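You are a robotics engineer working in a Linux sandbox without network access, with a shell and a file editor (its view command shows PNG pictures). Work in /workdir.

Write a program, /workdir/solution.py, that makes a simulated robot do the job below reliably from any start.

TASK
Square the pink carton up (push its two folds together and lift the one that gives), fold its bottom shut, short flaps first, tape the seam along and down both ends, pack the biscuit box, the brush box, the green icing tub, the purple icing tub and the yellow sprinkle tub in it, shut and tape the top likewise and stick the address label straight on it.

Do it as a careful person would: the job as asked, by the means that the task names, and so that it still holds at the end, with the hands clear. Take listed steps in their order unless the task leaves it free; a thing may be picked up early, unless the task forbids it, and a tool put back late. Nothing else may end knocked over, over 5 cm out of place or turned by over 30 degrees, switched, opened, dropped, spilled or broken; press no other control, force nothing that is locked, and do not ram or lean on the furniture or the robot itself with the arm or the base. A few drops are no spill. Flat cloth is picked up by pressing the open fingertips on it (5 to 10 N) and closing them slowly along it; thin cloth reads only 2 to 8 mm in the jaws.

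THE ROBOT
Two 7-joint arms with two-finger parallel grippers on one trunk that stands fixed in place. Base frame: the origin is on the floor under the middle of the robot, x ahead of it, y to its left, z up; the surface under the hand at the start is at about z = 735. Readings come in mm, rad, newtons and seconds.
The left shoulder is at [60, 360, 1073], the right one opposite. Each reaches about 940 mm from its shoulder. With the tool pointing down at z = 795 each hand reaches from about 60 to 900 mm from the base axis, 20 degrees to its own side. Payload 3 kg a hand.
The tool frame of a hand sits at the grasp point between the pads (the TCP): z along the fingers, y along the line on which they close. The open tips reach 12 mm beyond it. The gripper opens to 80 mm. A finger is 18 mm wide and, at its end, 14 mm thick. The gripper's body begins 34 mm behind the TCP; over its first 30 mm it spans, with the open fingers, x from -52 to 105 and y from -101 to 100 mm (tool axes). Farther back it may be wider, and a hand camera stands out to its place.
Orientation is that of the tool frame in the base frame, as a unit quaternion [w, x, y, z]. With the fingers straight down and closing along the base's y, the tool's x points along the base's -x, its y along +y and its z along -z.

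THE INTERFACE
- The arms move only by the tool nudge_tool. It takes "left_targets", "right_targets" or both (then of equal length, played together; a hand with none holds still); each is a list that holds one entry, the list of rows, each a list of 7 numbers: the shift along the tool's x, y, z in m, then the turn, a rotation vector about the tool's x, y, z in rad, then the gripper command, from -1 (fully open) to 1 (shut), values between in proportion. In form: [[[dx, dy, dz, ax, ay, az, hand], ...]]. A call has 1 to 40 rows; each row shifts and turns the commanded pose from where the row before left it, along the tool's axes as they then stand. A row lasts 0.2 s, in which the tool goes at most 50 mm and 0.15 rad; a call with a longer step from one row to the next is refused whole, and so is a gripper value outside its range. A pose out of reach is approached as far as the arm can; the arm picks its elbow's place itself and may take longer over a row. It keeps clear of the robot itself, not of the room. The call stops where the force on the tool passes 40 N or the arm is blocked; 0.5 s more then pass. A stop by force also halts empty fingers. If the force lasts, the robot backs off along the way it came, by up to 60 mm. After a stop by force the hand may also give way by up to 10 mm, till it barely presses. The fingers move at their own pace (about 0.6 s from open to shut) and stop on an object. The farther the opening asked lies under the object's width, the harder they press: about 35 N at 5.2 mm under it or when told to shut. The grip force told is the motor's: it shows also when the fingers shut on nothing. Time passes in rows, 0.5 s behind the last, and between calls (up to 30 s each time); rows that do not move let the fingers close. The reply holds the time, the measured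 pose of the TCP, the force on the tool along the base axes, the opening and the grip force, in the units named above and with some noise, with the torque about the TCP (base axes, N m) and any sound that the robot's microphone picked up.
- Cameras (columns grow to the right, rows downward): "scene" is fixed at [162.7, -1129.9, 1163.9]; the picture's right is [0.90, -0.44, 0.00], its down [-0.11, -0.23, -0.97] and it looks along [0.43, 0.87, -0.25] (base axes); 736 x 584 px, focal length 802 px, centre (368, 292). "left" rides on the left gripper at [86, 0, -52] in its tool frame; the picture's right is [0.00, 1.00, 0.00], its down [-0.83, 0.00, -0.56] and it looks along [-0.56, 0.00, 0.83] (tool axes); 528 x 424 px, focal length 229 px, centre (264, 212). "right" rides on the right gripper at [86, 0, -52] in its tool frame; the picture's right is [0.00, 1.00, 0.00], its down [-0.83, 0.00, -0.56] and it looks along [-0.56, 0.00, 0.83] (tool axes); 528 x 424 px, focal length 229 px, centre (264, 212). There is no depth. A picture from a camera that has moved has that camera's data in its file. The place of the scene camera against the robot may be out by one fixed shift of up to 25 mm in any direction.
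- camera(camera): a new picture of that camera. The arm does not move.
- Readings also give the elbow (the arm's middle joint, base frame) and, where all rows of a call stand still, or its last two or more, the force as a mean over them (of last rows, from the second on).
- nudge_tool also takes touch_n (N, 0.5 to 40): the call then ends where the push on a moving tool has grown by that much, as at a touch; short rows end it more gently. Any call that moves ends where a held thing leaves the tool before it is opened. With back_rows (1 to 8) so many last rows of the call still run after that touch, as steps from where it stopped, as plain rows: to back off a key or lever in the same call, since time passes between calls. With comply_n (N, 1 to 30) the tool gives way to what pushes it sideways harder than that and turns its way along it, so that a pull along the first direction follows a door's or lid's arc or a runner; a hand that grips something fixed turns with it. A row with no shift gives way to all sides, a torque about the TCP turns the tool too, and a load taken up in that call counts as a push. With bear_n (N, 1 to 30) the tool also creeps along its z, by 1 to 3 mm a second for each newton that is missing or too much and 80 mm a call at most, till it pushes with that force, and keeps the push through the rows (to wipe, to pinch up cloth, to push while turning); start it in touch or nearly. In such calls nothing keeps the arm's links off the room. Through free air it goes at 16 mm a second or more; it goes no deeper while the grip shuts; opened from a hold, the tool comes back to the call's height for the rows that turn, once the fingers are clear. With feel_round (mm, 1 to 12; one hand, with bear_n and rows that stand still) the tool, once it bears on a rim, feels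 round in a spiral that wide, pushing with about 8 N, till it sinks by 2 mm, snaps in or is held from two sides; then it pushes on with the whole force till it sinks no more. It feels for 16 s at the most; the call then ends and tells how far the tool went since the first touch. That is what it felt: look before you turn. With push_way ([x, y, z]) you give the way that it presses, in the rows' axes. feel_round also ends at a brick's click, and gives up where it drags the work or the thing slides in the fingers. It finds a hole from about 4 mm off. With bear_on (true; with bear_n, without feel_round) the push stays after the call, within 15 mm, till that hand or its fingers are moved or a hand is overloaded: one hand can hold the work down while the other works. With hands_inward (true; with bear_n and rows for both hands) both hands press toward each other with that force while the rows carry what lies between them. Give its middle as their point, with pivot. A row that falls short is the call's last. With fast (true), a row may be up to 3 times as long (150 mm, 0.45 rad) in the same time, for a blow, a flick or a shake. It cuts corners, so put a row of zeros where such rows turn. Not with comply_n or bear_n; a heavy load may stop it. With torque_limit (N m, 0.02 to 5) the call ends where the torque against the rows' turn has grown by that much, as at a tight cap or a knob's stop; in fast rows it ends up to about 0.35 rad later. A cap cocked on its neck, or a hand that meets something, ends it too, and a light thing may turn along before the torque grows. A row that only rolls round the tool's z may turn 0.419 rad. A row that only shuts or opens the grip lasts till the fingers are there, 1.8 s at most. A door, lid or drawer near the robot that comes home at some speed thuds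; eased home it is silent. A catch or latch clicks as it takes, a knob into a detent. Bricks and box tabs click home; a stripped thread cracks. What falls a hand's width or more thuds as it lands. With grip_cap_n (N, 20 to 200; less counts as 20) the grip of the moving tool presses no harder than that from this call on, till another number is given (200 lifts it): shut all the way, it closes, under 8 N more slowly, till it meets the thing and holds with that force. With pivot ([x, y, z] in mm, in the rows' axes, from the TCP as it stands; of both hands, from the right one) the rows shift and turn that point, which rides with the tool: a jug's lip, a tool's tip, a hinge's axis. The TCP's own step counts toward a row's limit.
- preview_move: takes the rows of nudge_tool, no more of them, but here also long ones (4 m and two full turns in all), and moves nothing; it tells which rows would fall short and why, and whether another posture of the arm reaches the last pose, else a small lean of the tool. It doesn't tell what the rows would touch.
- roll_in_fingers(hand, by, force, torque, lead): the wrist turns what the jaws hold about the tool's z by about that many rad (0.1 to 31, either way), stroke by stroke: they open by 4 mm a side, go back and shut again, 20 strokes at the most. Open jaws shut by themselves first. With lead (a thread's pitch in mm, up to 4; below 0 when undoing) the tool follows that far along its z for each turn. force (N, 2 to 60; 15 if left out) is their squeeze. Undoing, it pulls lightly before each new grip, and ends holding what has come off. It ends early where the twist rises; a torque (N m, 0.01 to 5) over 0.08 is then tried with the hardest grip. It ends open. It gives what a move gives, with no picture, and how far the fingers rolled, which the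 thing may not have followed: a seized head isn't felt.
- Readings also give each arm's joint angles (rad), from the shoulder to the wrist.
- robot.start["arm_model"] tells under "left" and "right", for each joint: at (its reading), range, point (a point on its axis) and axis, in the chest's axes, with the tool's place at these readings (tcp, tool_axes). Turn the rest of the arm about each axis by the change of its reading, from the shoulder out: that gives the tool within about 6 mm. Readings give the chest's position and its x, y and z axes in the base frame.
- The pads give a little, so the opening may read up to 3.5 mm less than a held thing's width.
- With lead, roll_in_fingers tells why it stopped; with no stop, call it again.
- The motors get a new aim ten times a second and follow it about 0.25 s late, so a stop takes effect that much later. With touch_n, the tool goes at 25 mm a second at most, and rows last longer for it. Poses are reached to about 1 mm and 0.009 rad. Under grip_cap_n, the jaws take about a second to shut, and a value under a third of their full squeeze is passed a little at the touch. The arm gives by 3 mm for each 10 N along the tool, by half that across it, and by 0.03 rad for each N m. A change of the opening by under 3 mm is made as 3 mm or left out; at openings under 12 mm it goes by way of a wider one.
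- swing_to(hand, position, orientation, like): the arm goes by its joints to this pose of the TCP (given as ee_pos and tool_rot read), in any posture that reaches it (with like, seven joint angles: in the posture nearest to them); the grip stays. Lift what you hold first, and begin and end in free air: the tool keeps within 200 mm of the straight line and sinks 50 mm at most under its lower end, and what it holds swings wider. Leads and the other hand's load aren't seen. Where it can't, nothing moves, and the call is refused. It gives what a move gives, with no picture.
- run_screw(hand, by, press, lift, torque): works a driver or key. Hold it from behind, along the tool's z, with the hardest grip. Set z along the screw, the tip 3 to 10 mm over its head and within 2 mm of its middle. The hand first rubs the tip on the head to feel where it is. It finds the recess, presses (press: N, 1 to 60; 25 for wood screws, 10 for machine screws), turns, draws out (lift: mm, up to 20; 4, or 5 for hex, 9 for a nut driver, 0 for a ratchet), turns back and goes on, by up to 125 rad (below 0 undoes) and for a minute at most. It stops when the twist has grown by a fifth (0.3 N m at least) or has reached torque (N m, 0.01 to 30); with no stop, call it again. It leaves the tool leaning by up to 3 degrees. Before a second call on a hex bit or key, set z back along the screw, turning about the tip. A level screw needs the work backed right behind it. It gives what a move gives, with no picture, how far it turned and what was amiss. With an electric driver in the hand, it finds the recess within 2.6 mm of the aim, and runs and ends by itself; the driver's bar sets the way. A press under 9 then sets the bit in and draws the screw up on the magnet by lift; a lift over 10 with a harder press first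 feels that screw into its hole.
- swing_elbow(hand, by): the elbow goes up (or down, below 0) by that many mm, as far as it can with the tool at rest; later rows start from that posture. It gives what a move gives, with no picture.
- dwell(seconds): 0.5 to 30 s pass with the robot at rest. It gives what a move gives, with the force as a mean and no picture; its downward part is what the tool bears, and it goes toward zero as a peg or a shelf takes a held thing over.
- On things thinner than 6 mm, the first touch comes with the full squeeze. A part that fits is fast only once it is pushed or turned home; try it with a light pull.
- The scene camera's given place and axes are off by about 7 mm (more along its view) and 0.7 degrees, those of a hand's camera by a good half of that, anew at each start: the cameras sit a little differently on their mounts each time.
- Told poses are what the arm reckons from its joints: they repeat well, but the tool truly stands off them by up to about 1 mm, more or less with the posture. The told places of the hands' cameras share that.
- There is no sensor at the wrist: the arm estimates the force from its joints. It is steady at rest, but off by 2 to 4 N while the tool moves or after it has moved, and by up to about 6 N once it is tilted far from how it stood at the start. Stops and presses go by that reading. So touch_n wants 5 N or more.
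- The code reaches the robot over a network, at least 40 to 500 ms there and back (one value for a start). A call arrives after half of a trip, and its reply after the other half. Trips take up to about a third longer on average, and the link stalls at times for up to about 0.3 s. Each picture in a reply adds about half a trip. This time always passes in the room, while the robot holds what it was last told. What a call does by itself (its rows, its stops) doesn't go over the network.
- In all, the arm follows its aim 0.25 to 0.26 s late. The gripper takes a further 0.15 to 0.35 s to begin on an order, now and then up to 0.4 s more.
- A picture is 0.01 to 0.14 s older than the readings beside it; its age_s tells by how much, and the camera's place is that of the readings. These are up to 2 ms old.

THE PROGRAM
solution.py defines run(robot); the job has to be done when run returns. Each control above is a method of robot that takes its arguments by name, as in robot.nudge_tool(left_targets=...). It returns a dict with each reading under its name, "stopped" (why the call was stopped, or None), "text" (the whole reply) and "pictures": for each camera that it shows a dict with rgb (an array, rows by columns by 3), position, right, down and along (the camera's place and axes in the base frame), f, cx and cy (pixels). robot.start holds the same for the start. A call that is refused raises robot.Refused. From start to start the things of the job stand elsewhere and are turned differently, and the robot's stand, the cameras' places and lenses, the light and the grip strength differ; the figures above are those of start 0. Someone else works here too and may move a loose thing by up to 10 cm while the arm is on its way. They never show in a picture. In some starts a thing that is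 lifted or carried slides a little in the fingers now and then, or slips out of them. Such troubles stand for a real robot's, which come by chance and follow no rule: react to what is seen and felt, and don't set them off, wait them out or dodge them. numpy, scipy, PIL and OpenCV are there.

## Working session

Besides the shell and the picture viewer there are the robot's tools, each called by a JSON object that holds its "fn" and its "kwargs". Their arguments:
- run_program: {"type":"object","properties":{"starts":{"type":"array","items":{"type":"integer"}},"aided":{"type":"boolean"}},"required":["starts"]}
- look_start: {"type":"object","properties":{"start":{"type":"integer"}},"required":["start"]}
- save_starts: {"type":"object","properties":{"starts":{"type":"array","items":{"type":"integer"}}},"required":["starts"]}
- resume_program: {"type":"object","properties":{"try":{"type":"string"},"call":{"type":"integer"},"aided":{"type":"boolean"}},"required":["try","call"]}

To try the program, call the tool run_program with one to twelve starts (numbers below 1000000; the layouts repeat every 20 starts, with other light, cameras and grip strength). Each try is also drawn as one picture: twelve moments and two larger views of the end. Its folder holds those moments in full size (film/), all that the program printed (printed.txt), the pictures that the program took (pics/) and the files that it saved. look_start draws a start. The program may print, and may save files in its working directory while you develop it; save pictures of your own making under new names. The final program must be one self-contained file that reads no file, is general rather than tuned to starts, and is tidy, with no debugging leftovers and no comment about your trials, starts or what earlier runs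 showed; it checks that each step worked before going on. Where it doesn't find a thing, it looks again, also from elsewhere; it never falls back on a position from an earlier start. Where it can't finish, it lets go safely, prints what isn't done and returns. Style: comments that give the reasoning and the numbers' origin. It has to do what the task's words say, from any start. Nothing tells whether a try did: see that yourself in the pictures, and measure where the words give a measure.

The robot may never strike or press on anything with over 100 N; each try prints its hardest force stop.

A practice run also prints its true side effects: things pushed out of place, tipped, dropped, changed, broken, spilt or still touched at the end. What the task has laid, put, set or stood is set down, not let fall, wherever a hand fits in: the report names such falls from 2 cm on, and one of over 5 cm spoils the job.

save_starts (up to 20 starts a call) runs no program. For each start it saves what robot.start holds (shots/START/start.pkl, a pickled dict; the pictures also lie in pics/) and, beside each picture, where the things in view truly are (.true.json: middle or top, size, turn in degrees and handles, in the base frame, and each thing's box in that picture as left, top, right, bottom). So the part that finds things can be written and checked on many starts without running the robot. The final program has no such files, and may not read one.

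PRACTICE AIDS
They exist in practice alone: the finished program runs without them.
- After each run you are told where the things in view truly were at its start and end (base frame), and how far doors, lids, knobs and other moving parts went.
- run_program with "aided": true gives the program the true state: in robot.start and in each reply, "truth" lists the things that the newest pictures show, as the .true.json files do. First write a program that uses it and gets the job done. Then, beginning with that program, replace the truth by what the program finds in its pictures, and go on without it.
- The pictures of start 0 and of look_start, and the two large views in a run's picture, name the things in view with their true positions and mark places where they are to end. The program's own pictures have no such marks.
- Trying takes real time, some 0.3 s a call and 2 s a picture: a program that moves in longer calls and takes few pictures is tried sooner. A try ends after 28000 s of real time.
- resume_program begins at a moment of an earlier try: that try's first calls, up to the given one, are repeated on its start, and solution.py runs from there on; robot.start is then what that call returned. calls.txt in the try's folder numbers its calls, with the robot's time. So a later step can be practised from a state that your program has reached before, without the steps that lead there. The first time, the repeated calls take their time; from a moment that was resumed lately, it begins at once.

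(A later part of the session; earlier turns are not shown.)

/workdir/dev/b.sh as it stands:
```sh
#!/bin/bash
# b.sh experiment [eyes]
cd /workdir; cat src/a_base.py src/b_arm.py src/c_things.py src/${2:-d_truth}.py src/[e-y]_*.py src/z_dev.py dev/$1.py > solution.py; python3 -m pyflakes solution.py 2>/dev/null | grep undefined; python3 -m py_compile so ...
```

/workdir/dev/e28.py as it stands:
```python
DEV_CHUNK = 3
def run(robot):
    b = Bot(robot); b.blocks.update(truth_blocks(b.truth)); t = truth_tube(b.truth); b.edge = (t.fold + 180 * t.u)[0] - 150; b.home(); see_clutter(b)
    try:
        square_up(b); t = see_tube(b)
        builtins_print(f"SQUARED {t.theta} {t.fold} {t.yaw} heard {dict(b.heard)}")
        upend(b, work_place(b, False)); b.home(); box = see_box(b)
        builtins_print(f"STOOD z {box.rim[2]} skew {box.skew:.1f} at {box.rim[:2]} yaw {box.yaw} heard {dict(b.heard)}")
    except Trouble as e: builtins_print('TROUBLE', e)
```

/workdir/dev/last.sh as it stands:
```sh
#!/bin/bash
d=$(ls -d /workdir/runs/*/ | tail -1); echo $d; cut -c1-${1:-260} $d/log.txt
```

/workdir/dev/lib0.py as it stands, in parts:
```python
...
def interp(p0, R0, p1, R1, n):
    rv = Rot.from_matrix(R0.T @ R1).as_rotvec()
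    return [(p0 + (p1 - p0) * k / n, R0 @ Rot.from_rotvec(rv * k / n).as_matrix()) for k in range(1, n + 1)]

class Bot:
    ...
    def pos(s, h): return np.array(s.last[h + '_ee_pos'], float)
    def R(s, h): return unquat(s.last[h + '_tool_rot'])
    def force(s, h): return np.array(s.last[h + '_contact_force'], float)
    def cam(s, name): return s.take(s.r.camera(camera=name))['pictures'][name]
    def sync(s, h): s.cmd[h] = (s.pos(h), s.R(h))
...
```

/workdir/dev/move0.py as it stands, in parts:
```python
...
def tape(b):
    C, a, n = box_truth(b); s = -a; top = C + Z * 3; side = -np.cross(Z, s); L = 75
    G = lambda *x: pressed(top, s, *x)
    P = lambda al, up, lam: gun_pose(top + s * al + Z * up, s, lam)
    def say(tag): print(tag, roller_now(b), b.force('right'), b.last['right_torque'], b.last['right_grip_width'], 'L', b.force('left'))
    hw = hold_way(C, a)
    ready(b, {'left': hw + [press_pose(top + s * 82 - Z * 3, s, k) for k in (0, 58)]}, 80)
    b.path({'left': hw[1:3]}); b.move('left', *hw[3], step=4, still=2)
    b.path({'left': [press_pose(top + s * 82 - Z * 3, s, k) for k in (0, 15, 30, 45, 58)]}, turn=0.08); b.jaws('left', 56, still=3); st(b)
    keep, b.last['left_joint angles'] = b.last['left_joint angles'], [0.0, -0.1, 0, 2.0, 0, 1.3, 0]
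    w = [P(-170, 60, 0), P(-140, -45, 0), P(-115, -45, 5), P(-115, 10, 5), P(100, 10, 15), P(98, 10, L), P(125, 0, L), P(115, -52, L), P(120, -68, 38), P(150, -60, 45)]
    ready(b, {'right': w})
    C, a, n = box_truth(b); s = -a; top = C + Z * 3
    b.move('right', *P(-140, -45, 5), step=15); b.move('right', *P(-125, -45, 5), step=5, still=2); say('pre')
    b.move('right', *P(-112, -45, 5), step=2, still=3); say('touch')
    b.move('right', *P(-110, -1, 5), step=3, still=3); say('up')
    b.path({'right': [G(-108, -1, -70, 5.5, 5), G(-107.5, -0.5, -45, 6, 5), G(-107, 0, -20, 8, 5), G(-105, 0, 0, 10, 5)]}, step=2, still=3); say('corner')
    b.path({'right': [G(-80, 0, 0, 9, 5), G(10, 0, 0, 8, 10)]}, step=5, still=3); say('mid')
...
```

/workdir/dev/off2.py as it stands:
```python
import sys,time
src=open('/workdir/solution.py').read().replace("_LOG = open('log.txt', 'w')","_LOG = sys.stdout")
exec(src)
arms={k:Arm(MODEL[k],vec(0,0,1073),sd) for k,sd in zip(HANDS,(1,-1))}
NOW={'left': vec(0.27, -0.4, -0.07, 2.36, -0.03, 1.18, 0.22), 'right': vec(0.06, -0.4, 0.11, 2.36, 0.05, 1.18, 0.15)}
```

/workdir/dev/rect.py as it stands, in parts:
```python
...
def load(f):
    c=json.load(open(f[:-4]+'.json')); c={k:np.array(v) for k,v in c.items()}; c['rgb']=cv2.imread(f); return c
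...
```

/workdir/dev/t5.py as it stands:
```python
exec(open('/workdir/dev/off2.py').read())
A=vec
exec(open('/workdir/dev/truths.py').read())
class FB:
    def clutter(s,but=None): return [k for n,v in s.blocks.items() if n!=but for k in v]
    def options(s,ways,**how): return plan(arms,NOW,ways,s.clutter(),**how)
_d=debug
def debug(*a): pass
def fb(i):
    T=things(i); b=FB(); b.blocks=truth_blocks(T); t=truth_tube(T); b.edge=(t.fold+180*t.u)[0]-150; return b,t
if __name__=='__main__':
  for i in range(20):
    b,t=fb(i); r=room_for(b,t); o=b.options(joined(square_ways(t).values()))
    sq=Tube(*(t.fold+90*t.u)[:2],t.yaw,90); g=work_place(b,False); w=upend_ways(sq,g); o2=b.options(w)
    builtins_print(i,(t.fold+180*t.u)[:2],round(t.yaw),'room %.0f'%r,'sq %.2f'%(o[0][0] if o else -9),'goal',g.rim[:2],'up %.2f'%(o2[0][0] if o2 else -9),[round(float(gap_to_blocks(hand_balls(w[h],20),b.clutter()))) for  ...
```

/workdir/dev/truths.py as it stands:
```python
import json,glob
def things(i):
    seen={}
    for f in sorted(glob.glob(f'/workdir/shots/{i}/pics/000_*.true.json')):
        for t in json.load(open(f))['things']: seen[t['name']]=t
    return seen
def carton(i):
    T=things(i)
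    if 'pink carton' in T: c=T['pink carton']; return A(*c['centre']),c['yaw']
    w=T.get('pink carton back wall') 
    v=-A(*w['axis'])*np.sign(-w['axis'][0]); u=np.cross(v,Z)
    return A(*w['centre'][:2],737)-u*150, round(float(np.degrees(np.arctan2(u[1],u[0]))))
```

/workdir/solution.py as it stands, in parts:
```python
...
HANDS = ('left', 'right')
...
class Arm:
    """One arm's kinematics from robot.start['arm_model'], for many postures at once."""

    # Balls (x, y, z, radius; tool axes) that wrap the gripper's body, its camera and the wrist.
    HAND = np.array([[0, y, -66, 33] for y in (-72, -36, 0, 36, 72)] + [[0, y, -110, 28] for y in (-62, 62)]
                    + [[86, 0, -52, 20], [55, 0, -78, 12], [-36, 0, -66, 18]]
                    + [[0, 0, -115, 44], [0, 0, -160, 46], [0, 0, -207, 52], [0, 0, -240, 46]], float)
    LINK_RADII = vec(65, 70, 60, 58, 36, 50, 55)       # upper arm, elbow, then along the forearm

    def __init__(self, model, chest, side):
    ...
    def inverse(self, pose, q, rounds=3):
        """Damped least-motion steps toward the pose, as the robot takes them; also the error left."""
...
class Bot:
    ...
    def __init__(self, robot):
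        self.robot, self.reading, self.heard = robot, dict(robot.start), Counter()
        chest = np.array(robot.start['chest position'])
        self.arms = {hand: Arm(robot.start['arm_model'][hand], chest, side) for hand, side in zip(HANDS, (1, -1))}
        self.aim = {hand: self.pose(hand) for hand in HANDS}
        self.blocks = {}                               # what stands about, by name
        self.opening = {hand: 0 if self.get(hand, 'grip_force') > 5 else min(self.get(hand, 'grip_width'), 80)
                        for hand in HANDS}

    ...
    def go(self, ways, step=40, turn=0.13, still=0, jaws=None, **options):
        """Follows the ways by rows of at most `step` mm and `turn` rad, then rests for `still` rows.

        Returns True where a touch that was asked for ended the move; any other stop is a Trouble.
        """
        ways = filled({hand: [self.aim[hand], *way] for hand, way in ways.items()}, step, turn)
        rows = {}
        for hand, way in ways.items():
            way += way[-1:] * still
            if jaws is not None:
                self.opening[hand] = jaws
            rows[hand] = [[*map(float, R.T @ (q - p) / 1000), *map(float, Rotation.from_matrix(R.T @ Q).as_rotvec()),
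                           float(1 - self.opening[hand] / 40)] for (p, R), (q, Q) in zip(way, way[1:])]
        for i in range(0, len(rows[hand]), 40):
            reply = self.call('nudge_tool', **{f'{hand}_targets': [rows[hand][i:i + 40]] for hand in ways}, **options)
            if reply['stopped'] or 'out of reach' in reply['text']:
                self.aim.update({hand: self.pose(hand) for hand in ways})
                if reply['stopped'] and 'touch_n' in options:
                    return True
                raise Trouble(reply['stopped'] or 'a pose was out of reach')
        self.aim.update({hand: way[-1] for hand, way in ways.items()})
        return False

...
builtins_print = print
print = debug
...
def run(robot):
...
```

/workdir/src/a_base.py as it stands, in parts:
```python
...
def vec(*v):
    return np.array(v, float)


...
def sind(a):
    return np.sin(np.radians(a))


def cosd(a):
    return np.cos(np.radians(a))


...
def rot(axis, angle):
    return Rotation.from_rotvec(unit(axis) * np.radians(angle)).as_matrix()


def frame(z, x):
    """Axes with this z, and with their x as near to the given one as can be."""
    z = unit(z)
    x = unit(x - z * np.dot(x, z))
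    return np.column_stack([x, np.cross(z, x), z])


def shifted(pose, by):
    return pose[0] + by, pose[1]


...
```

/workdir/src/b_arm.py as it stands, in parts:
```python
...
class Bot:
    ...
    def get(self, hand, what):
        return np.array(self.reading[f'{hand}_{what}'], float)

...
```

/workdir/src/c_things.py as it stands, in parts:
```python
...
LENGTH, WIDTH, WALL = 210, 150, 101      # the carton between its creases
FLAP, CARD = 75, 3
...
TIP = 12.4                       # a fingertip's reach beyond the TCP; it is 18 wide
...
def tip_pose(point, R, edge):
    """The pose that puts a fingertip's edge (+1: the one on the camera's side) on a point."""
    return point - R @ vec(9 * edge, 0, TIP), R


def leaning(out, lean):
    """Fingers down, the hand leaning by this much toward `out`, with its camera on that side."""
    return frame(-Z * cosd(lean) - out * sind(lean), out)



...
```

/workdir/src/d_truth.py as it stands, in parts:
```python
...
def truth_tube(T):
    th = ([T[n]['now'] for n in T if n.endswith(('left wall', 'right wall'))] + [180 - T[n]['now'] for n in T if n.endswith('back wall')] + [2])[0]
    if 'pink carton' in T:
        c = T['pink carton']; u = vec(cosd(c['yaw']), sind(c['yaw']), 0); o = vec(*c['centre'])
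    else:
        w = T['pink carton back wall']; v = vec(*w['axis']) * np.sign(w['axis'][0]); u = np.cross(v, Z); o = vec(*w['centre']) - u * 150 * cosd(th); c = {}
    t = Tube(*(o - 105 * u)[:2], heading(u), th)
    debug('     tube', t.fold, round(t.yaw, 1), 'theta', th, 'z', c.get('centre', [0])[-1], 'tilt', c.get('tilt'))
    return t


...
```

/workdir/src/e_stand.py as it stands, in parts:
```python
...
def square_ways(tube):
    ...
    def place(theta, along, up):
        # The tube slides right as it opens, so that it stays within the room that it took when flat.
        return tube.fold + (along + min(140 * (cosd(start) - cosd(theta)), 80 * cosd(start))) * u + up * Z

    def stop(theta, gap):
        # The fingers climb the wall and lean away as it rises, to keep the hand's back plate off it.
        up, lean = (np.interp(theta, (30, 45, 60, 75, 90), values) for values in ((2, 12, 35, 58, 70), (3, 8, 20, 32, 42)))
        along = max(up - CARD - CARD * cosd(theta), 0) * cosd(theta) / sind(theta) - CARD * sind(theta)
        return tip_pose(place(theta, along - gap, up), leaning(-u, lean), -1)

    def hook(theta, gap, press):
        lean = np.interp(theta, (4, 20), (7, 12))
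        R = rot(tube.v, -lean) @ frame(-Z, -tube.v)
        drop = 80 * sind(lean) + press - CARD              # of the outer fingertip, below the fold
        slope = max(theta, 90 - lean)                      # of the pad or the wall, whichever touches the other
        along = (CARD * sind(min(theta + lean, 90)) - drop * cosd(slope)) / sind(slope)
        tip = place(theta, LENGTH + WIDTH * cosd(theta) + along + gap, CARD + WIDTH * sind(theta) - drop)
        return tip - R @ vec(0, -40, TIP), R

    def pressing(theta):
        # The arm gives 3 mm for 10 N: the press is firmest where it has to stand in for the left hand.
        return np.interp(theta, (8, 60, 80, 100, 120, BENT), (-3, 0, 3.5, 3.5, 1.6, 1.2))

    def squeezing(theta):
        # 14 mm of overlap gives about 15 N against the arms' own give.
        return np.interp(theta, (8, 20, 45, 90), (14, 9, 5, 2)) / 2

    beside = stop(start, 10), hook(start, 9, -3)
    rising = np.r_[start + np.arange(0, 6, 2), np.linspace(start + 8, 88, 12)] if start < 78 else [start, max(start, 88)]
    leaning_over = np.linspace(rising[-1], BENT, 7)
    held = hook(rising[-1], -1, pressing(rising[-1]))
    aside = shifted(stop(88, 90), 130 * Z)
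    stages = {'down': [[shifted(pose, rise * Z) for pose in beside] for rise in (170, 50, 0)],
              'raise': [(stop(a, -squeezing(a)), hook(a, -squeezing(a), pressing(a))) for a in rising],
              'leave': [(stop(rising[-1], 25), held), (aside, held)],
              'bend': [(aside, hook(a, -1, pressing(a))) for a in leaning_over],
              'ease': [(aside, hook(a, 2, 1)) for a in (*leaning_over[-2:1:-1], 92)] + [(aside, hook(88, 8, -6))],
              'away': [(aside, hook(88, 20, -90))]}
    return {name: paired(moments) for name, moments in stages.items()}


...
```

View /workdir/runs/058_start6/film.png

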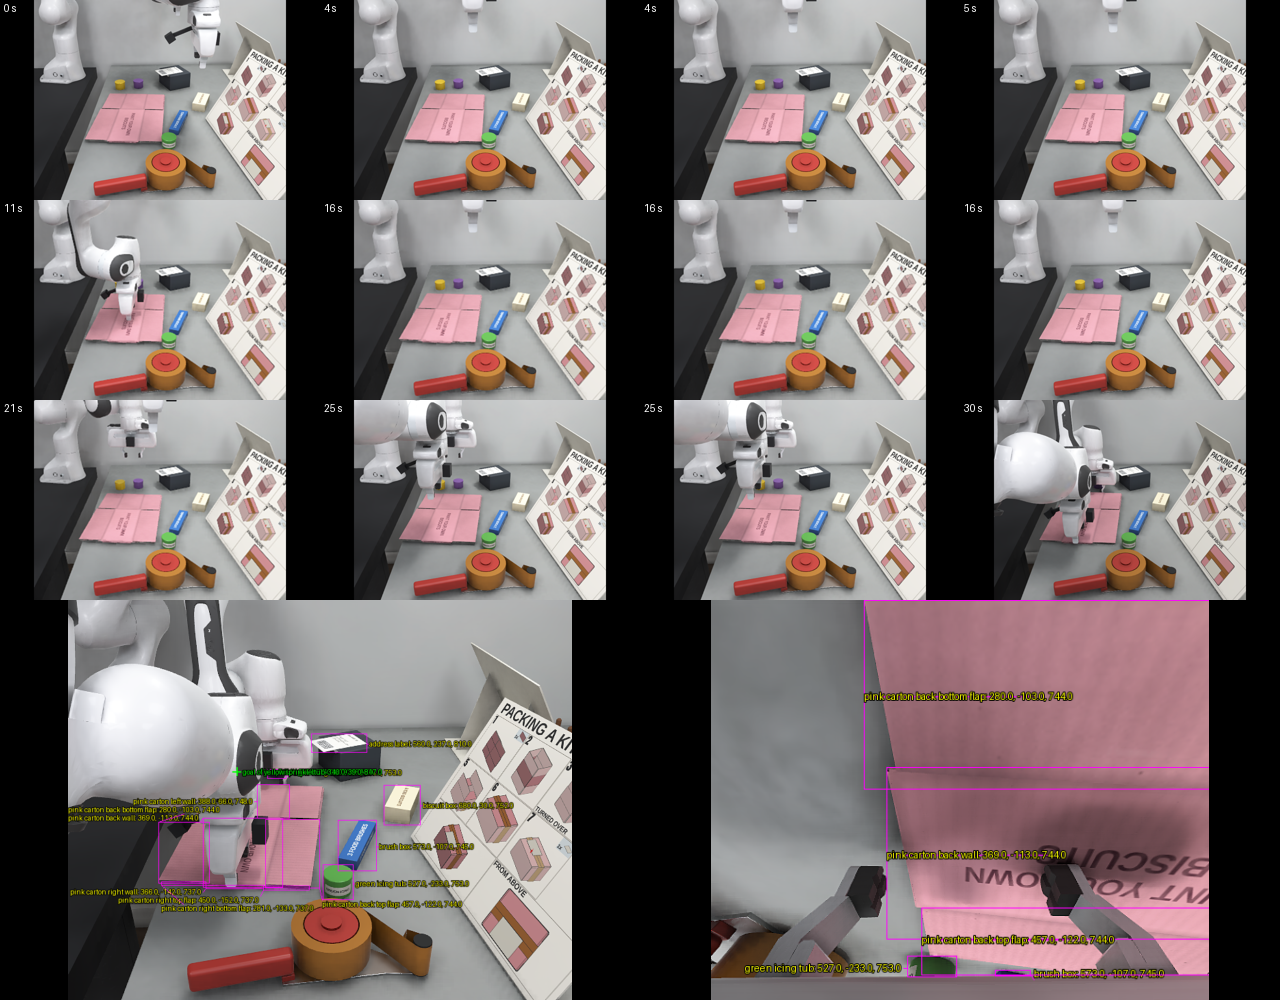

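```bash
cd /workdir; sed -i 's/R = rot(tube.v, -lean) @/R = rot(tube.v, lean) @/' src/e_stand.py; dev/b.sh e28; python3 dev/t5.py 2>&1 | head -0
```

```text
(no output)
```

{"fn": "run_program", "kwargs": {"starts": [6], "aided": true}}

```text
start 6: the program ran to its end; ended at 34 s after 31 calls; force stops 1, the hardest at 43 N; side effects: none; picture: runs/059_start6/film.png
truly, at the start (base frame, mm): pink carton middle [400.0, 35.0, 737.0], turned -95.0 degrees; biscuit box middle [680.0, 30.0, 752.0], turned -112.0 degrees; pink carton inside top [356.0, 39.0, 813.0], turned -95.0 degrees; brush box middle [573.0, -107.0, 745.0], turned 69.0 degrees; green icing tub middle [527.0, -233.0, 753.0], turned -3.0 degrees; purple icing tub middle [413.0, 226.0, 753.0], turned -148.0 degrees; yellow sprinkle tub middle [327.0, 216.0, 753.0], turned -175.0 degrees; address label middle [560.0, 237.0, 810.0], turned -67.0 degrees; carton leaflet middle [808.0, -269.0, 868.0], turned -80.0 degrees; pink carton back top flap middle [475.0, -122.0, 746.0], turned to 0.0 degrees (shut 90.0, open 0.0); pink carton right top flap middle [468.0, -152.0, 739.0], turned to -0.0 degrees (shut 90.0, open 0.0); label feeder middle [584.0, 248.0, 772.0], turned -67.0 degrees; pink carton front top flap middle [488.0, 27.0, 737.0], turned to 0.0 degrees (shut 90.0, open 0.0); pink carton back wall middle [387.0, -114.0, 746.0], turned to 178.0 degrees (shut 90.0, open 0.0); pink carton right wall middle [384.0, -145.0, 739.0], turned to 2.0 degrees (shut 90.0, open 0.0); pink carton left top flap middle [487.0, 57.0, 743.0], turned to 0.0 degrees (shut 90.0, open 0.0)
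truly, at the end (base frame, mm): pink carton middle [385.0, 8.0, 737.0], turned -98.0 degrees; biscuit box middle [680.0, 30.0, 752.0], turned -112.0 degrees; pink carton inside top [341.0, 14.0, 814.0], turned -98.0 degrees; brush box middle [573.0, -107.0, 745.0], turned 69.0 degrees; green icing tub middle [527.0, -233.0, 753.0], turned -3.0 degrees; purple icing tub middle [413.0, 226.0, 753.0], turned -148.0 degrees; yellow sprinkle tub middle [327.0, 216.0, 753.0], turned -175.0 degrees; address label middle [560.0, 237.0, 810.0], turned -67.0 degrees; pink carton left wall middle [389.0, 38.0, 743.0], turned to 2.0 degrees (shut 90.0, open 0.0); pink carton right wall middle [361.0, -170.0, 739.0], turned to 2.0 degrees (shut 90.0, open 0.0); pink carton back wall middle [365.0, -140.0, 746.0], turned to 178.0 degrees (shut 90.0, open 0.0); pink carton left bottom flap middle [305.0, 49.0, 743.0], turned to 0.1 degrees (shut 90.0, open 0.0); pink carton left top flap middle [473.0, 27.0, 743.0], turned to 0.1 degrees (shut 90.0, open 0.0); pink carton right top flap middle [445.0, -181.0, 739.0], turned to -0.1 degrees (shut 90.0, open 0.0); pink carton right bottom flap middle [277.0, -159.0, 739.0], turned to 0.0 degrees (shut 90.0, open 0.0); pink carton back top flap middle [453.0, -152.0, 746.0], turned to 0.3 degrees (shut 90.0, open 0.0)
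truly, parts that move: pink carton back top flap turns from 90 (shut) to 0 (open) degrees: 0 at the start, 0 to 0.3 on the way, 0.3 at the end; pink carton right top flap turns from 90 (shut) to 0 (open) degrees: -0 at the start, -0.1 to -0 on the way, -0.1 at the end; pink carton front top flap turns from 90 (shut) to 0 (open) degrees: 0 at the start, 0 to 0 on the way, 0 at the end; pink carton back wall turns from 90 (shut) to 0 (open) degrees: 178 at the start, 178 to 178 on the way, 178 at the end; pink carton right wall turns from 90 (shut) to 0 (open) degrees: 2 at the start, 2 to 2 on the way, 2 at the end; pink carton left top flap turns from 90 (shut) to 0 (open) degrees: 0 at the start, 0 to 0.1 on the way, 0.1 at the end; pink carton left wall turns from 90 (shut) to 0 (open) degrees: 2 at the start, 2 to 2 on the way, 2 at the end; pink carton back bottom flap turns from 90 (shut) to 0 (open) degrees: 0 at the start, 0 to 0 on the way, 0 at the end
TROUBLE stopped in row 9 (left hand): the force on the tool passed its limit at 43 N (the readings are from after the stop); the commanded pose is now the measured one
```

```bash
cd /workdir; dev/last.sh 200 | sed -E 's/ g[0-9]+//g' | tail -n +13
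```

```text
     tube [399.8 138.2 735. ] -97.0 theta 2.0 z 737.0 tilt 0
ready left 0.11 [0.83, -0.19, -0.32, 2.74, -0.02, 0.56, -1.16]
ready right 0.11 [0.23, -0.4, 0.31, 2.91, 0.41, 0.57, 0.31]
     tube [399.8 138.2 735. ] -97.0 theta 2.0 z 737.0 tilt 0
down #25 t=26.2 L[401.6 157.1 749.4] F[-0.6 -0.2 -0.6] w50.0 | R[ 358.9 -191.6  756.7] F[-0.1 -1.3 -0.2] w80.1
     tube [399.8 138.2 735. ] -97.0 theta 2.0 z 737.0 tilt 0
raise #27 t=28.8 L[399.7 146.5 749. ] F[ 1.6 17.6  0.2] w50.0 | R[ 359.1 -181.1  765.2] F[ -1.9 -17.1   0.4] w80.1
     tube [400.8 137.2 735. ] -97.0 theta 2.0 z 739.0 tilt 1
raise #29 t=31.9 L[399.6 140.2 748.9] F[ 1.6 21.9  0.4] w50.0 | R[ 359.  -185.   807.9] F[ -1.4 -22.2   4.4] w80.1
     tube [400.8 131.2 735. ] -97.0 theta 2.0 z 751.0 tilt 8
   >> stopped in row 9 (left hand): the force on the tool passed its limit at 43 N (the readings are from after the stop); the commanded pose is now the measured one
```

```bash
cd /workdir; python3 - <<'EOF'
s=open('src/e_stand.py').read()
a=s.index('    def hook('); e=s.index('    def pressing')
s=s[:a]+'''    def hook(theta, gap, press):
        # Only a push on the upper layer opens the flat carton, so the fingertip begins 2.3 mm below its top.
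        # It gets a deeper hold once the wall is steep enough for the pad to slide.
        depth = np.interp(theta, (50, 75), (2.3, 12))
        lean = np.degrees(np.arcsin((depth + max(-press, 0)) / 80))
        R = rot(tube.v, lean) @ frame(-Z, -tube.v)
        drop = depth + max(press, 0) - CARD                # of the outer fingertip, below the fold's hinge
        slope = max(theta, 90 - lean)                      # of the pad or the wall, whichever touches the other
        along = (CARD * sind(min(theta + lean, 90)) * min(depth / 6, 1) - drop * cosd(slope)) / sind(slope)
        tip = place(theta, LENGTH + WIDTH * cosd(theta) + along + gap, CARD + 1.2 + WIDTH * sind(theta) - drop)
        return tip - R @ vec(0, -40, TIP), R

'''+s[e:]
s=s.replace("(14, 9, 5, 2)","(18, 9, 5, 2)").replace("(8, 20, 45, 90), (18","(6, 20, 45, 90), (18")
open('src/e_stand.py','w').write(s)
s=open('src/d_truth.py').read()
s=s.replace("'tilt', c.get('tilt'))","'tilt', c.get('tilt'), 'back', T.get('pink carton back wall', {}).get('centre'))")
open('src/d_truth.py','w').write(s)
EOF
dev/b.sh e28
```

```text
(no output)
```

{"fn": "run_program", "kwargs": {"starts": [13], "aided": true}}

```text
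start 13: the program crashed; ended at 7 s after 9 calls; force stops 0; side effects: none; picture: runs/060_start13/film.png
truly, at the start (base frame, mm): pink carton middle [526.0, -19.0, 737.0], turned -106.0 degrees; biscuit box middle [769.0, 68.0, 752.0], turned 90.0 degrees; pink carton inside top [483.0, -6.0, 813.0], turned -106.0 degrees; brush box middle [716.0, -93.0, 745.0], turned -103.0 degrees; green icing tub middle [666.0, -256.0, 753.0], turned -68.0 degrees; purple icing tub middle [544.0, 392.0, 753.0], turned -146.0 degrees; yellow sprinkle tub middle [416.0, 156.0, 753.0], turned 120.0 degrees; address label middle [711.0, 234.0, 810.0], turned -64.0 degrees; pink carton back top flap middle [570.0, -187.0, 746.0], turned to 0.0 degrees (shut 90.0, open 0.0); pink carton right top flap middle [558.0, -215.0, 739.0], turned to -0.0 degrees (shut 90.0, open 0.0); pink carton back wall middle [485.0, -163.0, 746.0], turned to 178.0 degrees (shut 90.0, open 0.0); pink carton right wall middle [477.0, -192.0, 739.0], turned to 2.0 degrees (shut 90.0, open 0.0); pink carton front top flap middle [611.0, -43.0, 737.0], turned to 0.0 degrees (shut 90.0, open 0.0); pink carton left top flap middle [616.0, -13.0, 743.0], turned to 0.0 degrees (shut 90.0, open 0.0); label feeder middle [734.0, 245.0, 772.0], turned -64.0 degrees; pink carton left wall middle [534.0, 10.0, 743.0], turned to 2.0 degrees (shut 90.0, open 0.0)
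truly, at the end (base frame, mm): pink carton middle [526.0, -19.0, 737.0], turned -106.0 degrees; biscuit box middle [769.0, 68.0, 752.0], turned 90.0 degrees; pink carton inside top [483.0, -6.0, 813.0], turned -106.0 degrees; brush box middle [716.0, -93.0, 745.0], turned -103.0 degrees; green icing tub middle [666.0, -256.0, 753.0], turned -68.0 degrees; purple icing tub middle [544.0, 392.0, 753.0], turned -146.0 degrees; yellow sprinkle tub middle [416.0, 156.0, 753.0], turned 120.0 degrees; address label middle [711.0, 234.0, 810.0], turned -64.0 degrees; red tape gun middle [524.0, -388.0, 764.0], turned 7.0 degrees; pink carton right wall middle [477.0, -192.0, 739.0], turned to 2.0 degrees (shut 90.0, open 0.0); pink carton right top flap middle [558.0, -215.0, 739.0], turned to -0.0 degrees (shut 90.0, open 0.0); pink carton back wall middle [485.0, -163.0, 746.0], turned to 178.0 degrees (shut 90.0, open 0.0); pink carton back top flap middle [570.0, -187.0, 746.0], turned to 0.0 degrees (shut 90.0, open 0.0); pink carton right bottom flap middle [395.0, -169.0, 739.0], turned to -0.0 degrees (shut 90.0, open 0.0); pink carton back bottom flap middle [399.0, -139.0, 746.0], turned to 0.0 degrees (shut 90.0, open 0.0)
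truly, parts that move: pink carton back top flap turns from 90 (shut) to 0 (open) degrees: 0 at the start, 0 to 0 on the way, 0 at the end; pink carton right top flap turns from 90 (shut) to 0 (open) degrees: -0 at the start, -0 to -0 on the way, -0 at the end; pink carton back wall turns from 90 (shut) to 0 (open) degrees: 178 at the start, 178 to 178 on the way, 178 at the end; pink carton right wall turns from 90 (shut) to 0 (open) degrees: 2 at the start, 2 to 2 on the way, 2 at the end; pink carton front top flap turns from 90 (shut) to 0 (open) degrees: 0 at the start, 0 to 0 on the way, 0 at the end; pink carton left top flap turns from 90 (shut) to 0 (open) degrees: 0 at the start, 0 to 0 on the way, 0 at the end; pink carton left wall turns from 90 (shut) to 0 (open) degrees: 2 at the start, 2 to 2 on the way, 2 at the end; pink carton back bottom flap turns from 90 (shut) to 0 (open) degrees: 0 at the start, 0 to 0 on the way, 0 at the end
solution.py:482: RuntimeWarning: invalid value encountered in arcsin
  lean = np.degrees(np.arcsin((depth + max(-press, 0)) / 80))
  r = _umath_linalg.det(a, signature=signature)
Traceback (most recent call last):
  File "solution.py", line 1026, in run
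    square_up(b); t = see_tube(b)
    ~~~~~~~~~^^^
  File "solution.py", line 574, in square_up
    b.ready(joined(square_ways(tube).values()))
    ~~~~~~~^^^^^^^^^^^^^^^^^^^^^^^^^^^^^^^^^^^^
  File "solution.py", line 311, in ready
    options = self.options(ways, stay=stay, alone=alone)
  File "solution.py", line 306, in options
    return plan(self.arms, {hand: self.get(hand, 'joint angles') for hand in HANDS}, ways,
  File "solution.py", line 209, in plan
    ways, found = filled(ways, 40, 0.15), {}
                  ~~~~~~^^^^^^^^^^^^^^^^
  File "solution.py", line 75, in filled
    n = max(steps_between(way[k - 1], way[k], step, turn) for way in ways.values())
  File "solution.py", line 75, in <genexpr>
    n = max(steps_between(way[k - 1], way[k], step, turn) for way in ways.values())
            ~~~~~~~~~~~~~^^^^^^^^^^^^^^^^^^^^^^^^^^^^^^^^
  File "solution.py", line 61, in steps_between
    angle = Rotation.from_matrix(a[1].T @ b[1]).magnitude()
            ~~~~~~~~~~~~~~~~~~~~^^^^^^^^^^^^^^^
  File "scipy/spatial/transform/_rotation.pyx", line 1159, in scipy.spatial.transform._rotation.Rotation.from_matrix
numpy.linalg.LinAlgError: SVD did not converge
```

```bash
cd /workdir; dev/last.sh 200 | sed -E 's/ g[0-9]+//g' | tail -n +6
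```

```text
     tube [554.9  81.9 735. ] -106.0 theta 2.0 z 737.0 tilt 0 back [485.0, -163.0, 746.0]
```

```bash
cd /workdir; sed -i "s/'away': \[(aside, hook(88, 20, -90))\]/'away': [(aside, shifted(hook(88, 20, -6), 90 * Z))]/" src/e_stand.py; dev/b.sh e28
python3 - <<'EOF'
import pickle
s=pickle.load(open('/workdir/shots/13/start.pkl','rb')); print({k:(type(v).__name__) for k,v in s.items()}); print(s['text'][:1500]); print({k:(v if k!='rgb' else v.shape) for k,v in s['pictures']['left'].items()})
EOF
cat > dev/fake.py <<'EOF'
"""Dry run of solution.py on a robot that only integrates its rows: finds crashes, tells nothing about physics."""
import sys,pickle,copy,time
exec(open('/workdir/dev/off2.py').read().replace("_LOG = sys.stdout","_LOG = open('/tmp/fake.log','w')"))
A=vec
exec(open('/workdir/dev/truths.py').read())
class Fake:
    class Refused(Exception): pass
    def __init__(s,i):
        s.start=pickle.load(open(f'/workdir/shots/{i}/start.pkl','rb')); s.T=list(things(i).values()); s.start['truth']=s.T
        s.r={k:v for k,v in s.start.items() if k not in('pictures','truth')}; s.r.update(text='',stopped=None); s.n=0
        s.arms={h:Arm(s.start['arm_model'][h],vec(*s.start['chest position']),sd) for h,sd in zip(HANDS,(1,-1))}
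    def pose(s,h):
        w,x,y,z=s.r[h+'_tool_rot']; return vec(*s.r[h+'_ee_pos']),Rotation.from_quat([x,y,z,w]).as_matrix()
    def put(s,h,p,R,q=None):
        x,y,z,w=Rotation.from_matrix(R).as_quat(); s.r[h+'_ee_pos']=p; s.r[h+'_tool_rot']=[w,x,y,z]
        s.r[h+'_joint angles']=s.arms[h].inverse((p,R),np.array([s.r[h+'_joint angles'] if q is None else q]))[0][0]
    def reply(s,dt): s.n+=1; s.r['t']+=dt; return dict(s.r)
    def nudge_tool(s,**k):
        for h in HANDS:
            for row in k.get(h+'_targets',[[]])[0]:
                assert np.linalg.norm(row[:3])<=0.05 and np.linalg.norm(row[3:6])<=0.15 and abs(row[6])<=1,row
                p,R=s.pose(h); s.put(h,p+R@vec(*row[:3])*1000,R@Rotation.from_rotvec(row[3:6]).as_matrix()); s.r[h+'_grip_width']=40*(1-row[6]); n=len(k[h+'_targets'][0])
        return s.reply(0.2*n+0.8)
    def swing_to(s,hand,position,orientation,like):
        w,x,y,z=orientation; s.put(hand,vec(*position),Rotation.from_quat([x,y,z,w]).as_matrix(),like); return s.reply(3)
    def dwell(s,seconds): return s.reply(seconds)
    def camera(s,camera): return dict(s.reply(0.3),truth=s.T,pictures={camera:s.start['pictures'][camera]})
if __name__=='__main__':
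    for i in sys.argv[1:]:
        f=Fake(int(i)); t=time.time(); run(f); builtins_print('calls',f.n,'sim',round(f.r['t']),'cpu',round(time.time()-t))
EOF
python3 dev/fake.py 13
```

```text
{'stopped': 'NoneType', 'text': 'str', 't': 'float', 'left_ee_pos': 'list', 'left_tool_rot': 'list', 'left_contact_force': 'list', 'left_torque': 'list', 'left_grip_width': 'float', 'left_grip_force': 'float', 'left_joint angles': 'list', 'left_elbow': 'list', 'right_ee_pos': 'list', 'right_tool_rot': 'list', 'right_contact_force': 'list', 'right_torque': 'list', 'right_grip_width': 'float', 'right_grip_force': 'float', 'right_joint angles': 'list', 'right_elbow': 'list', 'chest position': 'list', 'chest axes': 'list', 'pictures': 'dict', 'arm_model': 'dict'}
t: 0.0
left_ee_pos: [523.6, 328.4, 1037.6]
left_tool_rot: [0.0, 0.0, 1.0, 0.0]
left_contact_force: [0.0, 0.0, 0.0]
left_torque: [0.0, 0.0, 0.0]
left_grip_width: 80.0
left_grip_force: 0.0
left_joint angles: [0.005, -0.208, 0.063, 2.395, 0.016, 0.955, 0.056]
left_elbow: [75.0, 355.0, 1399.1]
right_ee_pos: [586.9, -150.6, 1061.2]
right_tool_rot: [0.0, -0.001, 1.0, 0.0]
right_contact_force: [0.0, 0.0, 0.0]
right_torque: [0.0, 0.0, 0.0]
right_grip_width: 80.0
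right_grip_force: 0.1
right_joint angles: [0.295, 0.066, 0.086, 2.012, -0.007, 1.063, 0.382]
right_elbow: [156.8, -323.1, 1383.2]
chest position: [-0.1, -0.0, 1073.1]
chest axes: [[1.0, 0.0004, 0.0], [-0.0004, 1.0, 0.0], [0.0, 0.0, 1.0]]
{'position': array([ 437. ,  328.3, 1089.4]), 'right': array([6.0e-04, 1.0e+00, 1.4e-03]), 'down': array([ 0.8268, -0.0013,  0.5624]), 'along': array([ 5.624e-01,  8.000e-04, -8.268e-01]), 'f': 229.4, 'cx': 264.0, 'cy': 212.0, 'age_s': 0.086, 'rgb': (424, 528, 3)}
SQUARED 2.0 [554.9  81.9 735. ] -106.0 heard {}
STOOD z 839.0 skew -88.0 at [501.4 -89.9] yaw 74.0 heard {}
calls 66 sim 101 cpu 1
```

{"fn": "run_program", "kwargs": {"starts": [13], "aided": true}}

```text
start 13: the program crashed; ended at 104 s after 66 calls; force stops 0; side effects: none; picture: runs/061_start13/film.png
truly, at the start (base frame, mm): pink carton middle [526.0, -19.0, 737.0], turned -106.0 degrees; biscuit box middle [769.0, 68.0, 752.0], turned 90.0 degrees; pink carton inside top [483.0, -6.0, 813.0], turned -106.0 degrees; brush box middle [716.0, -93.0, 745.0], turned -103.0 degrees; green icing tub middle [666.0, -256.0, 753.0], turned -68.0 degrees; purple icing tub middle [544.0, 392.0, 753.0], turned -146.0 degrees; yellow sprinkle tub middle [416.0, 156.0, 753.0], turned 120.0 degrees; address label middle [711.0, 234.0, 810.0], turned -64.0 degrees; pink carton back top flap middle [570.0, -187.0, 746.0], turned to 0.0 degrees (shut 90.0, open 0.0); pink carton right top flap middle [558.0, -215.0, 739.0], turned to -0.0 degrees (shut 90.0, open 0.0); pink carton back wall middle [485.0, -163.0, 746.0], turned to 178.0 degrees (shut 90.0, open 0.0); pink carton right wall middle [477.0, -192.0, 739.0], turned to 2.0 degrees (shut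 90.0, open 0.0); pink carton front top flap middle [611.0, -43.0, 737.0], turned to 0.0 degrees (shut 90.0, open 0.0); pink carton left top flap middle [616.0, -13.0, 743.0], turned to 0.0 degrees (shut 90.0, open 0.0); label feeder middle [734.0, 245.0, 772.0], turned -64.0 degrees; pink carton left wall middle [534.0, 10.0, 743.0], turned to 2.0 degrees (shut 90.0, open 0.0)
truly, at the end (base frame, mm): biscuit box middle [769.0, 68.0, 752.0], turned 90.0 degrees; pink carton inside top [464.0, -59.0, 817.0], turned -105.0 degrees; brush box middle [716.0, -93.0, 745.0], turned -103.0 degrees; green icing tub middle [666.0, -256.0, 753.0], turned -68.0 degrees; purple icing tub middle [544.0, 392.0, 753.0], turned -146.0 degrees; yellow sprinkle tub middle [416.0, 156.0, 753.0], turned 120.0 degrees; address label middle [711.0, 234.0, 810.0], turned -64.0 degrees; pink carton back top flap middle [557.0, -233.0, 796.0], turned to -1.6 degrees (shut 90.0, open 0.0); pink carton back wall middle [472.0, -210.0, 789.0], turned to 164.0 degrees (shut 90.0, open 0.0); pink carton right top flap middle [546.0, -265.0, 773.0], turned to 2.5 degrees (shut 90.0, open 0.0); pink carton right wall middle [464.0, -243.0, 765.0], turned to 16.0 degrees (shut 90.0, open 0.0); pink carton back bottom flap middle [386.0, -187.0, 783.0], turned to 0.0 degrees (shut 90.0, open 0.0); red tape gun middle [524.0, -388.0, 764.0], turned 7.0 degrees; pink carton right bottom flap middle [383.0, -221.0, 759.0], turned to -0.0 degrees (shut 90.0, open 0.0)
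truly, parts that move: pink carton back top flap turns from 90 (shut) to 0 (open) degrees: 0 at the start, -2.2 to 0 on the way, -1.6 at the end; pink carton right top flap turns from 90 (shut) to 0 (open) degrees: -0 at the start, -0 to 2.7 on the way, 2.5 at the end; pink carton back wall turns from 90 (shut) to 0 (open) degrees: 178 at the start, 131.3 to 178 on the way, 164 at the end; pink carton right wall turns from 90 (shut) to 0 (open) degrees: 2 at the start, 2 to 48.7 on the way, 16 at the end; pink carton front top flap turns from 90 (shut) to 0 (open) degrees: 0 at the start, 0 to 0.1 on the way, 0.1 at the end; pink carton left top flap turns from 90 (shut) to 0 (open) degrees: 0 at the start, 0 to 0 on the way, 0 at the end; pink carton left wall turns from 90 (shut) to 0 (open) degrees: 2 at the start, 2 to 48.7 on the way, 16 at the end; pink carton back bottom flap turns from 90 (shut) to 0 (open) degrees: 0 at the start, 0 to 0 on the way, 0 at the end
SQUARED 20.9 [540.9  26.9 735. ] -106.0 heard {}
Traceback (most recent call last):
  File "solution.py", line 1028, in run
    upend(b, work_place(b, False)); b.home(); box = see_box(b)
                                                    ~~~~~~~^^^
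  File "solution.py", line 394, in see_box
    T = peek(b, *cams); c = T['pink carton']; a = vec(cosd(c['yaw']), sind(c['yaw']), 0)
                            ~^^^^^^^^^^^^^^^
KeyError: 'pink carton'
```

```bash
cd /workdir; dev/last.sh 200 | sed -E 's/ g[0-9]+//g' | tail -n +6
```

```text
     tube [554.9  81.9 735. ] -106.0 theta 2.0 z 737.0 tilt 0 back [485.0, -163.0, 746.0]
ready left 0.36 [0.74, 0.26, -0.27, 2.17, 0.18, 0.72, -1.51]
ready right 0.36 [0.29, -0.14, -0.0, 2.66, 0.1, 0.59, 0.49]
     tube [554.9  81.9 735. ] -106.0 theta 2.0 z 737.0 tilt 0 back [485.0, -163.0, 746.0]
down #16 t=17.9 L[559.7 100.7 749.5] F[-1.1 -0.2  1.7] w50.0 | R[ 464.  -236.3  760.4] F[0.7 0.6 1.7] w80.0
     tube [554.9  81.9 735. ] -106.0 theta 2.0 z 737.0 tilt 0 back [485.0, -163.0, 746.0]
raise #18 t=21.1 L[557.7  90.5 749.5] F[ 3.8 20.3  3.2] w50.0 | R[ 466.8 -225.3  769.8] F[ -4.2 -17.5   2. ] w80.0
     tube [555.9  81.9 735. ] -106.0 theta 5.7 z 737.0 tilt 0 back [485.0, -163.0, 756.0]
raise #20 t=25.0 L[554.5  79.5 749.5] F[1.7 8.9 1.9] w50.0 | R[ 466.9 -225.   815.9] F[-1.4 -5.4  0.5] w80.0
     tube [551.9  69.9 735. ] -106.0 theta 24.1 z 737.0 tilt 0 back [485.0, -162.0, 802.0]
raise #22 t=29.0 L[544.8  49.6 756.2] F[ 1.5  8.8 -5.9] w50.0 | R[ 467.5 -225.   863.8] F[-3.5 -7.9  7.1] w80.0
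     tube [542.9  37.9 735. ] -106.0 theta 48.7 z 741.0 tilt 2 back [485.0, -162.0, 853.0]
raise #24 t=33.1 L[532.    1.9 788.9] F[-1.7  2.1 -1.2] w50.0 | R[ 469.1 -218.5  887.6] F[ 0.8  0.7 -0.5] w80.0
     tube [540.9  26.9 735. ] -106.0 theta 20.9 z 740.0 tilt 2 back [473.0, -209.0, 797.0]
raise #26 t=37.1 L[536.9  18.5 807.7] F[-2.3 -1.5  0.5] w50.0 | R[ 483.5 -168.1  895.8] F[1.6 0.9 0.2] w80.0
     tube [540.9  26.9 735. ] -106.0 theta 20.9 z 740.0 tilt 2 back [473.0, -209.0, 797.0]
leave #28 t=40.7 L[562.8 107.1 937.5] F[-2.3 -1.1 -0.7] w50.0 | R[ 483.5 -168.1  895.8] F[1.  0.8 0.1] w80.0
     tube [540.9  26.9 735. ] -106.0 theta 20.9 z 740.0 tilt 2 back [473.0, -209.0, 797.0]
bend #30 t=44.1 L[562.8 106.9 937.4] F[-2.3 -1.2 -0.8] w50.0 | R[ 493.2 -133.2  892.3] F[ 0.2  0.8 -0.6] w80.0
     tube [540.9  26.9 735. ] -106.0 theta 20.9 z 740.0 tilt 2 back [473.0, -209.0, 797.0]
bend #32 t=48.1 L[562.8 107.  937.4] F[-2.1 -1.  -0.8] w50.0 | R[507.3 -85.9 869.3] F[ 0.4  0.8 -0.2] w80.0
     tube [540.9  26.9 735. ] -106.0 theta 20.9 z 740.0 tilt 2 back [473.0, -209.0, 797.0]
bend #34 t=50.3 L[562.8 107.  937.4] F[-2.1 -1.  -0.8] w50.0 | R[510.  -74.2 856.4] F[0.6 0.1 1.2] w80.0
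     tube [540.9  26.9 735. ] -106.0 theta 20.9 z 740.0 tilt 2 back [473.0, -209.0, 797.0]
ease #36 t=54.3 L[562.8 106.9 937.4] F[-2.1 -1.  -0.5] w50.0 | R[ 497.3 -118.1  888.7] F[ 0.   1.7 -0.6] w80.0
     tube [540.9  26.9 735. ] -106.0 theta 20.9 z 740.0 tilt 2 back [473.0, -209.0, 797.0]
ease #38 t=58.3 L[562.8 106.8 937.4] F[-2.3 -0.9 -0.1] w50.0 | R[ 480.5 -178.2  902. ] F[0.5 1.4 0.2] w80.0
     tube [540.9  26.9 735. ] -106.0 theta 20.9 z 740.0 tilt 2 back [473.0, -209.0, 797.0]
away #40 t=60.9 L[562.8 106.9 937.4] F[-2.4 -0.9 -0.1] w50.0 | R[ 477.3 -190.2  992.2] F[0.5 0.9 0.7] w80.0
     tube [540.9  26.9 735. ] -106.0 theta 20.9 z 740.0 tilt 2 back [473.0, -209.0, 797.0]
     tube [540.9  26.9 735. ] -106.0 theta 20.9 z 740.0 tilt 2 back [473.0, -209.0, 797.0]
work place [460.   -5.  911.5] 9.793166882728897
     tube [540.9  26.9 735. ] -106.0 theta 20.9 z 740.0 tilt 2 back [473.0, -209.0, 797.0]
  roll option 0.2844448066702845 -0.8724976983890045
  roll option 0.14464128571172452 15.220426760395771
  roll option 0.14005074563356423 30.72907791470785
  roll option 0.3251828723782815 -10.474638476410178
  roll option 0.2472677305027844 15.631133784143245
ready left 0.25 [0.13, 0.15, 0.29, 2.16, 1.28, 1.16, -2.21]
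ready right 0.25 [-0.41, -0.44, -0.02, 2.78, 1.15, 1.37, -2.33]
     tube [540.9  26.9 735. ] -106.0 theta 20.9 z 740.0 tilt 2 back [473.0, -209.0, 797.0]
near #54 t=77.4 L[500.6 -39.4 851.2] F[-1.6  0.  -0.5] w20.0 | R[ 426.6 -299.2  851.5] F[-0.1  4.2 -0.4] w19.8
{}
press #56 t=81.4 L[495.  -57.4 865.9] F[-0.9  0.1 -2.3] w20.0 | R[ 432.4 -280.7  866.2] F[-0.9  3.5 -1. ] w19.8
{}
roll #58 t=89.4 L[496.7 110.1 892.8] F[-1.4  1.2 -1.1] w20.0 | R[ 497.3 -119.8  894. ] F[-0.3  2.8 -0.8] w19.8
{}
set #60 t=93.2 L[496.6 128.8 880.6] F[-3.2 -3.  -0.8] w20.0 | R[ 497.2 -139.1  882.3] F[-1.2  3.8 -0.4] w19.8
{}
away #62 t=97.0 L[ 496.8  166.1 1090.1] F[-0.4 -0.3 -1.2] w20.0 | R[ 497.1 -174.9 1091.8] F[-1.2  3.1 -1.7] w19.8
{}
ready left 0.71 [0.07, -0.42, 0.06, 2.33, 0.03, 1.24, 0.12]
ready right 0.71 [0.07, -0.42, 0.06, 2.33, 0.03, 1.24, 0.12]
```

```bash
cd /workdir; python3 - <<'EOF'
s=open('src/e_stand.py').read()
a=s.index('    def stop('); e=s.index('    def hook')
s=s[:a]+'''    def stop(theta, gap):
        # From 58 degrees on the wall meets the back of the hand, 40 mm ahead of the fingers and 64 mm above the fold.
        along = min(-CARD * sind(theta), (64 * cosd(theta) - CARD) / sind(theta) - 40)
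        return tip_pose(place(theta, along - gap, 2), leaning(-u, 3), -1)

'''+s[e:]
s=s.replace("np.interp(theta, (50, 75), (2.3, 12))","np.interp(theta, (30, 60), (2.3, 12))")
s=s.replace("'leave': [(stop(rising[-1], 25), held), (aside, held)]","'leave': [(shifted(stop(rising[-1], 12), 60 * Z), held), (aside, held)]")
s=s.replace("aside = shifted(stop(88, 90), 130 * Z)","aside = shifted(stop(88, 60), 200 * Z)")
open('src/e_stand.py','w').write(s)
EOF
sed -i 's/        upend(b, work/        if abs(t.theta - 90) > 10: return\n        upend(b, work/' dev/e28.py; dev/b.sh e28; python3 dev/fake.py 13
```

```text
SQUARED 2.0 [554.9  81.9 735. ] -106.0 heard {}
calls 44 sim 62 cpu 0
```

{"fn": "run_program", "kwargs": {"starts": [13], "aided": true}}

```text
start 13: the program ran to its end; ended at 46 s after 32 calls; force stops 1, the hardest at 40 N; side effects: parcel right is still touched; parcel back is still touched; picture: runs/062_start13/film.png
truly, at the start (base frame, mm): pink carton middle [526.0, -19.0, 737.0], turned -106.0 degrees; biscuit box middle [769.0, 68.0, 752.0], turned 90.0 degrees; pink carton inside top [483.0, -6.0, 813.0], turned -106.0 degrees; brush box middle [716.0, -93.0, 745.0], turned -103.0 degrees; green icing tub middle [666.0, -256.0, 753.0], turned -68.0 degrees; purple icing tub middle [544.0, 392.0, 753.0], turned -146.0 degrees; yellow sprinkle tub middle [416.0, 156.0, 753.0], turned 120.0 degrees; address label middle [711.0, 234.0, 810.0], turned -64.0 degrees; pink carton back top flap middle [570.0, -187.0, 746.0], turned to 0.0 degrees (shut 90.0, open 0.0); pink carton right top flap middle [558.0, -215.0, 739.0], turned to -0.0 degrees (shut 90.0, open 0.0); pink carton back wall middle [485.0, -163.0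, 746.0], turned to 178.0 degrees (shut 90.0, open 0.0); pink carton right wall middle [477.0, -192.0, 739.0], turned to 2.0 degrees (shut 90.0, open 0.0); pink carton front top flap middle [611.0, -43.0, 737.0], turned to 0.0 degrees (shut 90.0, open 0.0); pink carton left top flap middle [616.0, -13.0, 743.0], turned to 0.0 degrees (shut 90.0, open 0.0); label feeder middle [734.0, 245.0, 772.0], turned -64.0 degrees; pink carton left wall middle [534.0, 10.0, 743.0], turned to 2.0 degrees (shut 90.0, open 0.0)
truly, at the end (base frame, mm): pink carton middle [520.0, -48.0, 737.0], turned -106.0 degrees; biscuit box middle [769.0, 68.0, 752.0], turned 90.0 degrees; pink carton inside top [477.0, -36.0, 813.0], turned -106.0 degrees; brush box middle [716.0, -93.0, 745.0], turned -103.0 degrees; green icing tub middle [666.0, -256.0, 753.0], turned -68.0 degrees; yellow sprinkle tub middle [416.0, 156.0, 753.0], turned 120.0 degrees; address label middle [711.0, 234.0, 810.0], turned -64.0 degrees; pink carton back wall middle [522.0, -41.0, 890.0], turned to 87.5 degrees (shut 90.0, open 0.0); pink carton right wall middle [492.0, -147.0, 814.0], turned to 92.5 degrees (shut 90.0, open 0.0); pink carton back top flap middle [607.0, -65.0, 890.0], turned to 0.1 degrees (shut 90.0, open 0.0); pink carton back bottom flap middle [436.0, -17.0, 890.0], turned to 0.1 degrees (shut 90.0, open 0.0); pink carton right top flap middle [574.0, -170.0, 814.0], turned to -0.0 degrees (shut 90.0, open 0.0); pink carton right bottom flap middle [410.0, -125.0, 813.0], turned to -0.0 degrees (shut 90.0, open 0.0); pink carton left wall middle [549.0, 59.0, 814.0], turned to 92.5 degrees (shut 90.0, open 0.0); pink carton left bottom flap middle [468.0, 81.0, 814.0], turned to 0.0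 degrees (shut 90.0, open 0.0); pink carton left top flap middle [631.0, 36.0, 814.0], turned to 0.0 degrees (shut 90.0, open 0.0)
truly, parts that move: pink carton back top flap turns from 90 (shut) to 0 (open) degrees: 0 at the start, 0 to 0.1 on the way, 0.1 at the end; pink carton right top flap turns from 90 (shut) to 0 (open) degrees: -0 at the start, -0 to -0 on the way, -0 at the end; pink carton back wall turns from 90 (shut) to 0 (open) degrees: 178 at the start, 87.5 to 178 on the way, 87.5 at the end; pink carton right wall turns from 90 (shut) to 0 (open) degrees: 2 at the start, 2 to 92.5 on the way, 92.5 at the end; pink carton front top flap turns from 90 (shut) to 0 (open) degrees: 0 at the start, 0 to 0 on the way, 0 at the end; pink carton left top flap turns from 90 (shut) to 0 (open) degrees: 0 at the start, 0 to 0 on the way, 0 at the end; pink carton left wall turns from 90 (shut) to 0 (open) degrees: 2 at the start, 2 to 92.5 on the way, 92.5 at the end; pink carton back bottom flap turns from 90 (shut) to 0 (open) degrees: 0 at the start, 0 to 0.1 on the way, 0.1 at the end
TROUBLE stopped in row 8 (right hand): the force on the tool passed its limit at 40 N (the readings are from after the stop); the commanded pose is now the measured one
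```

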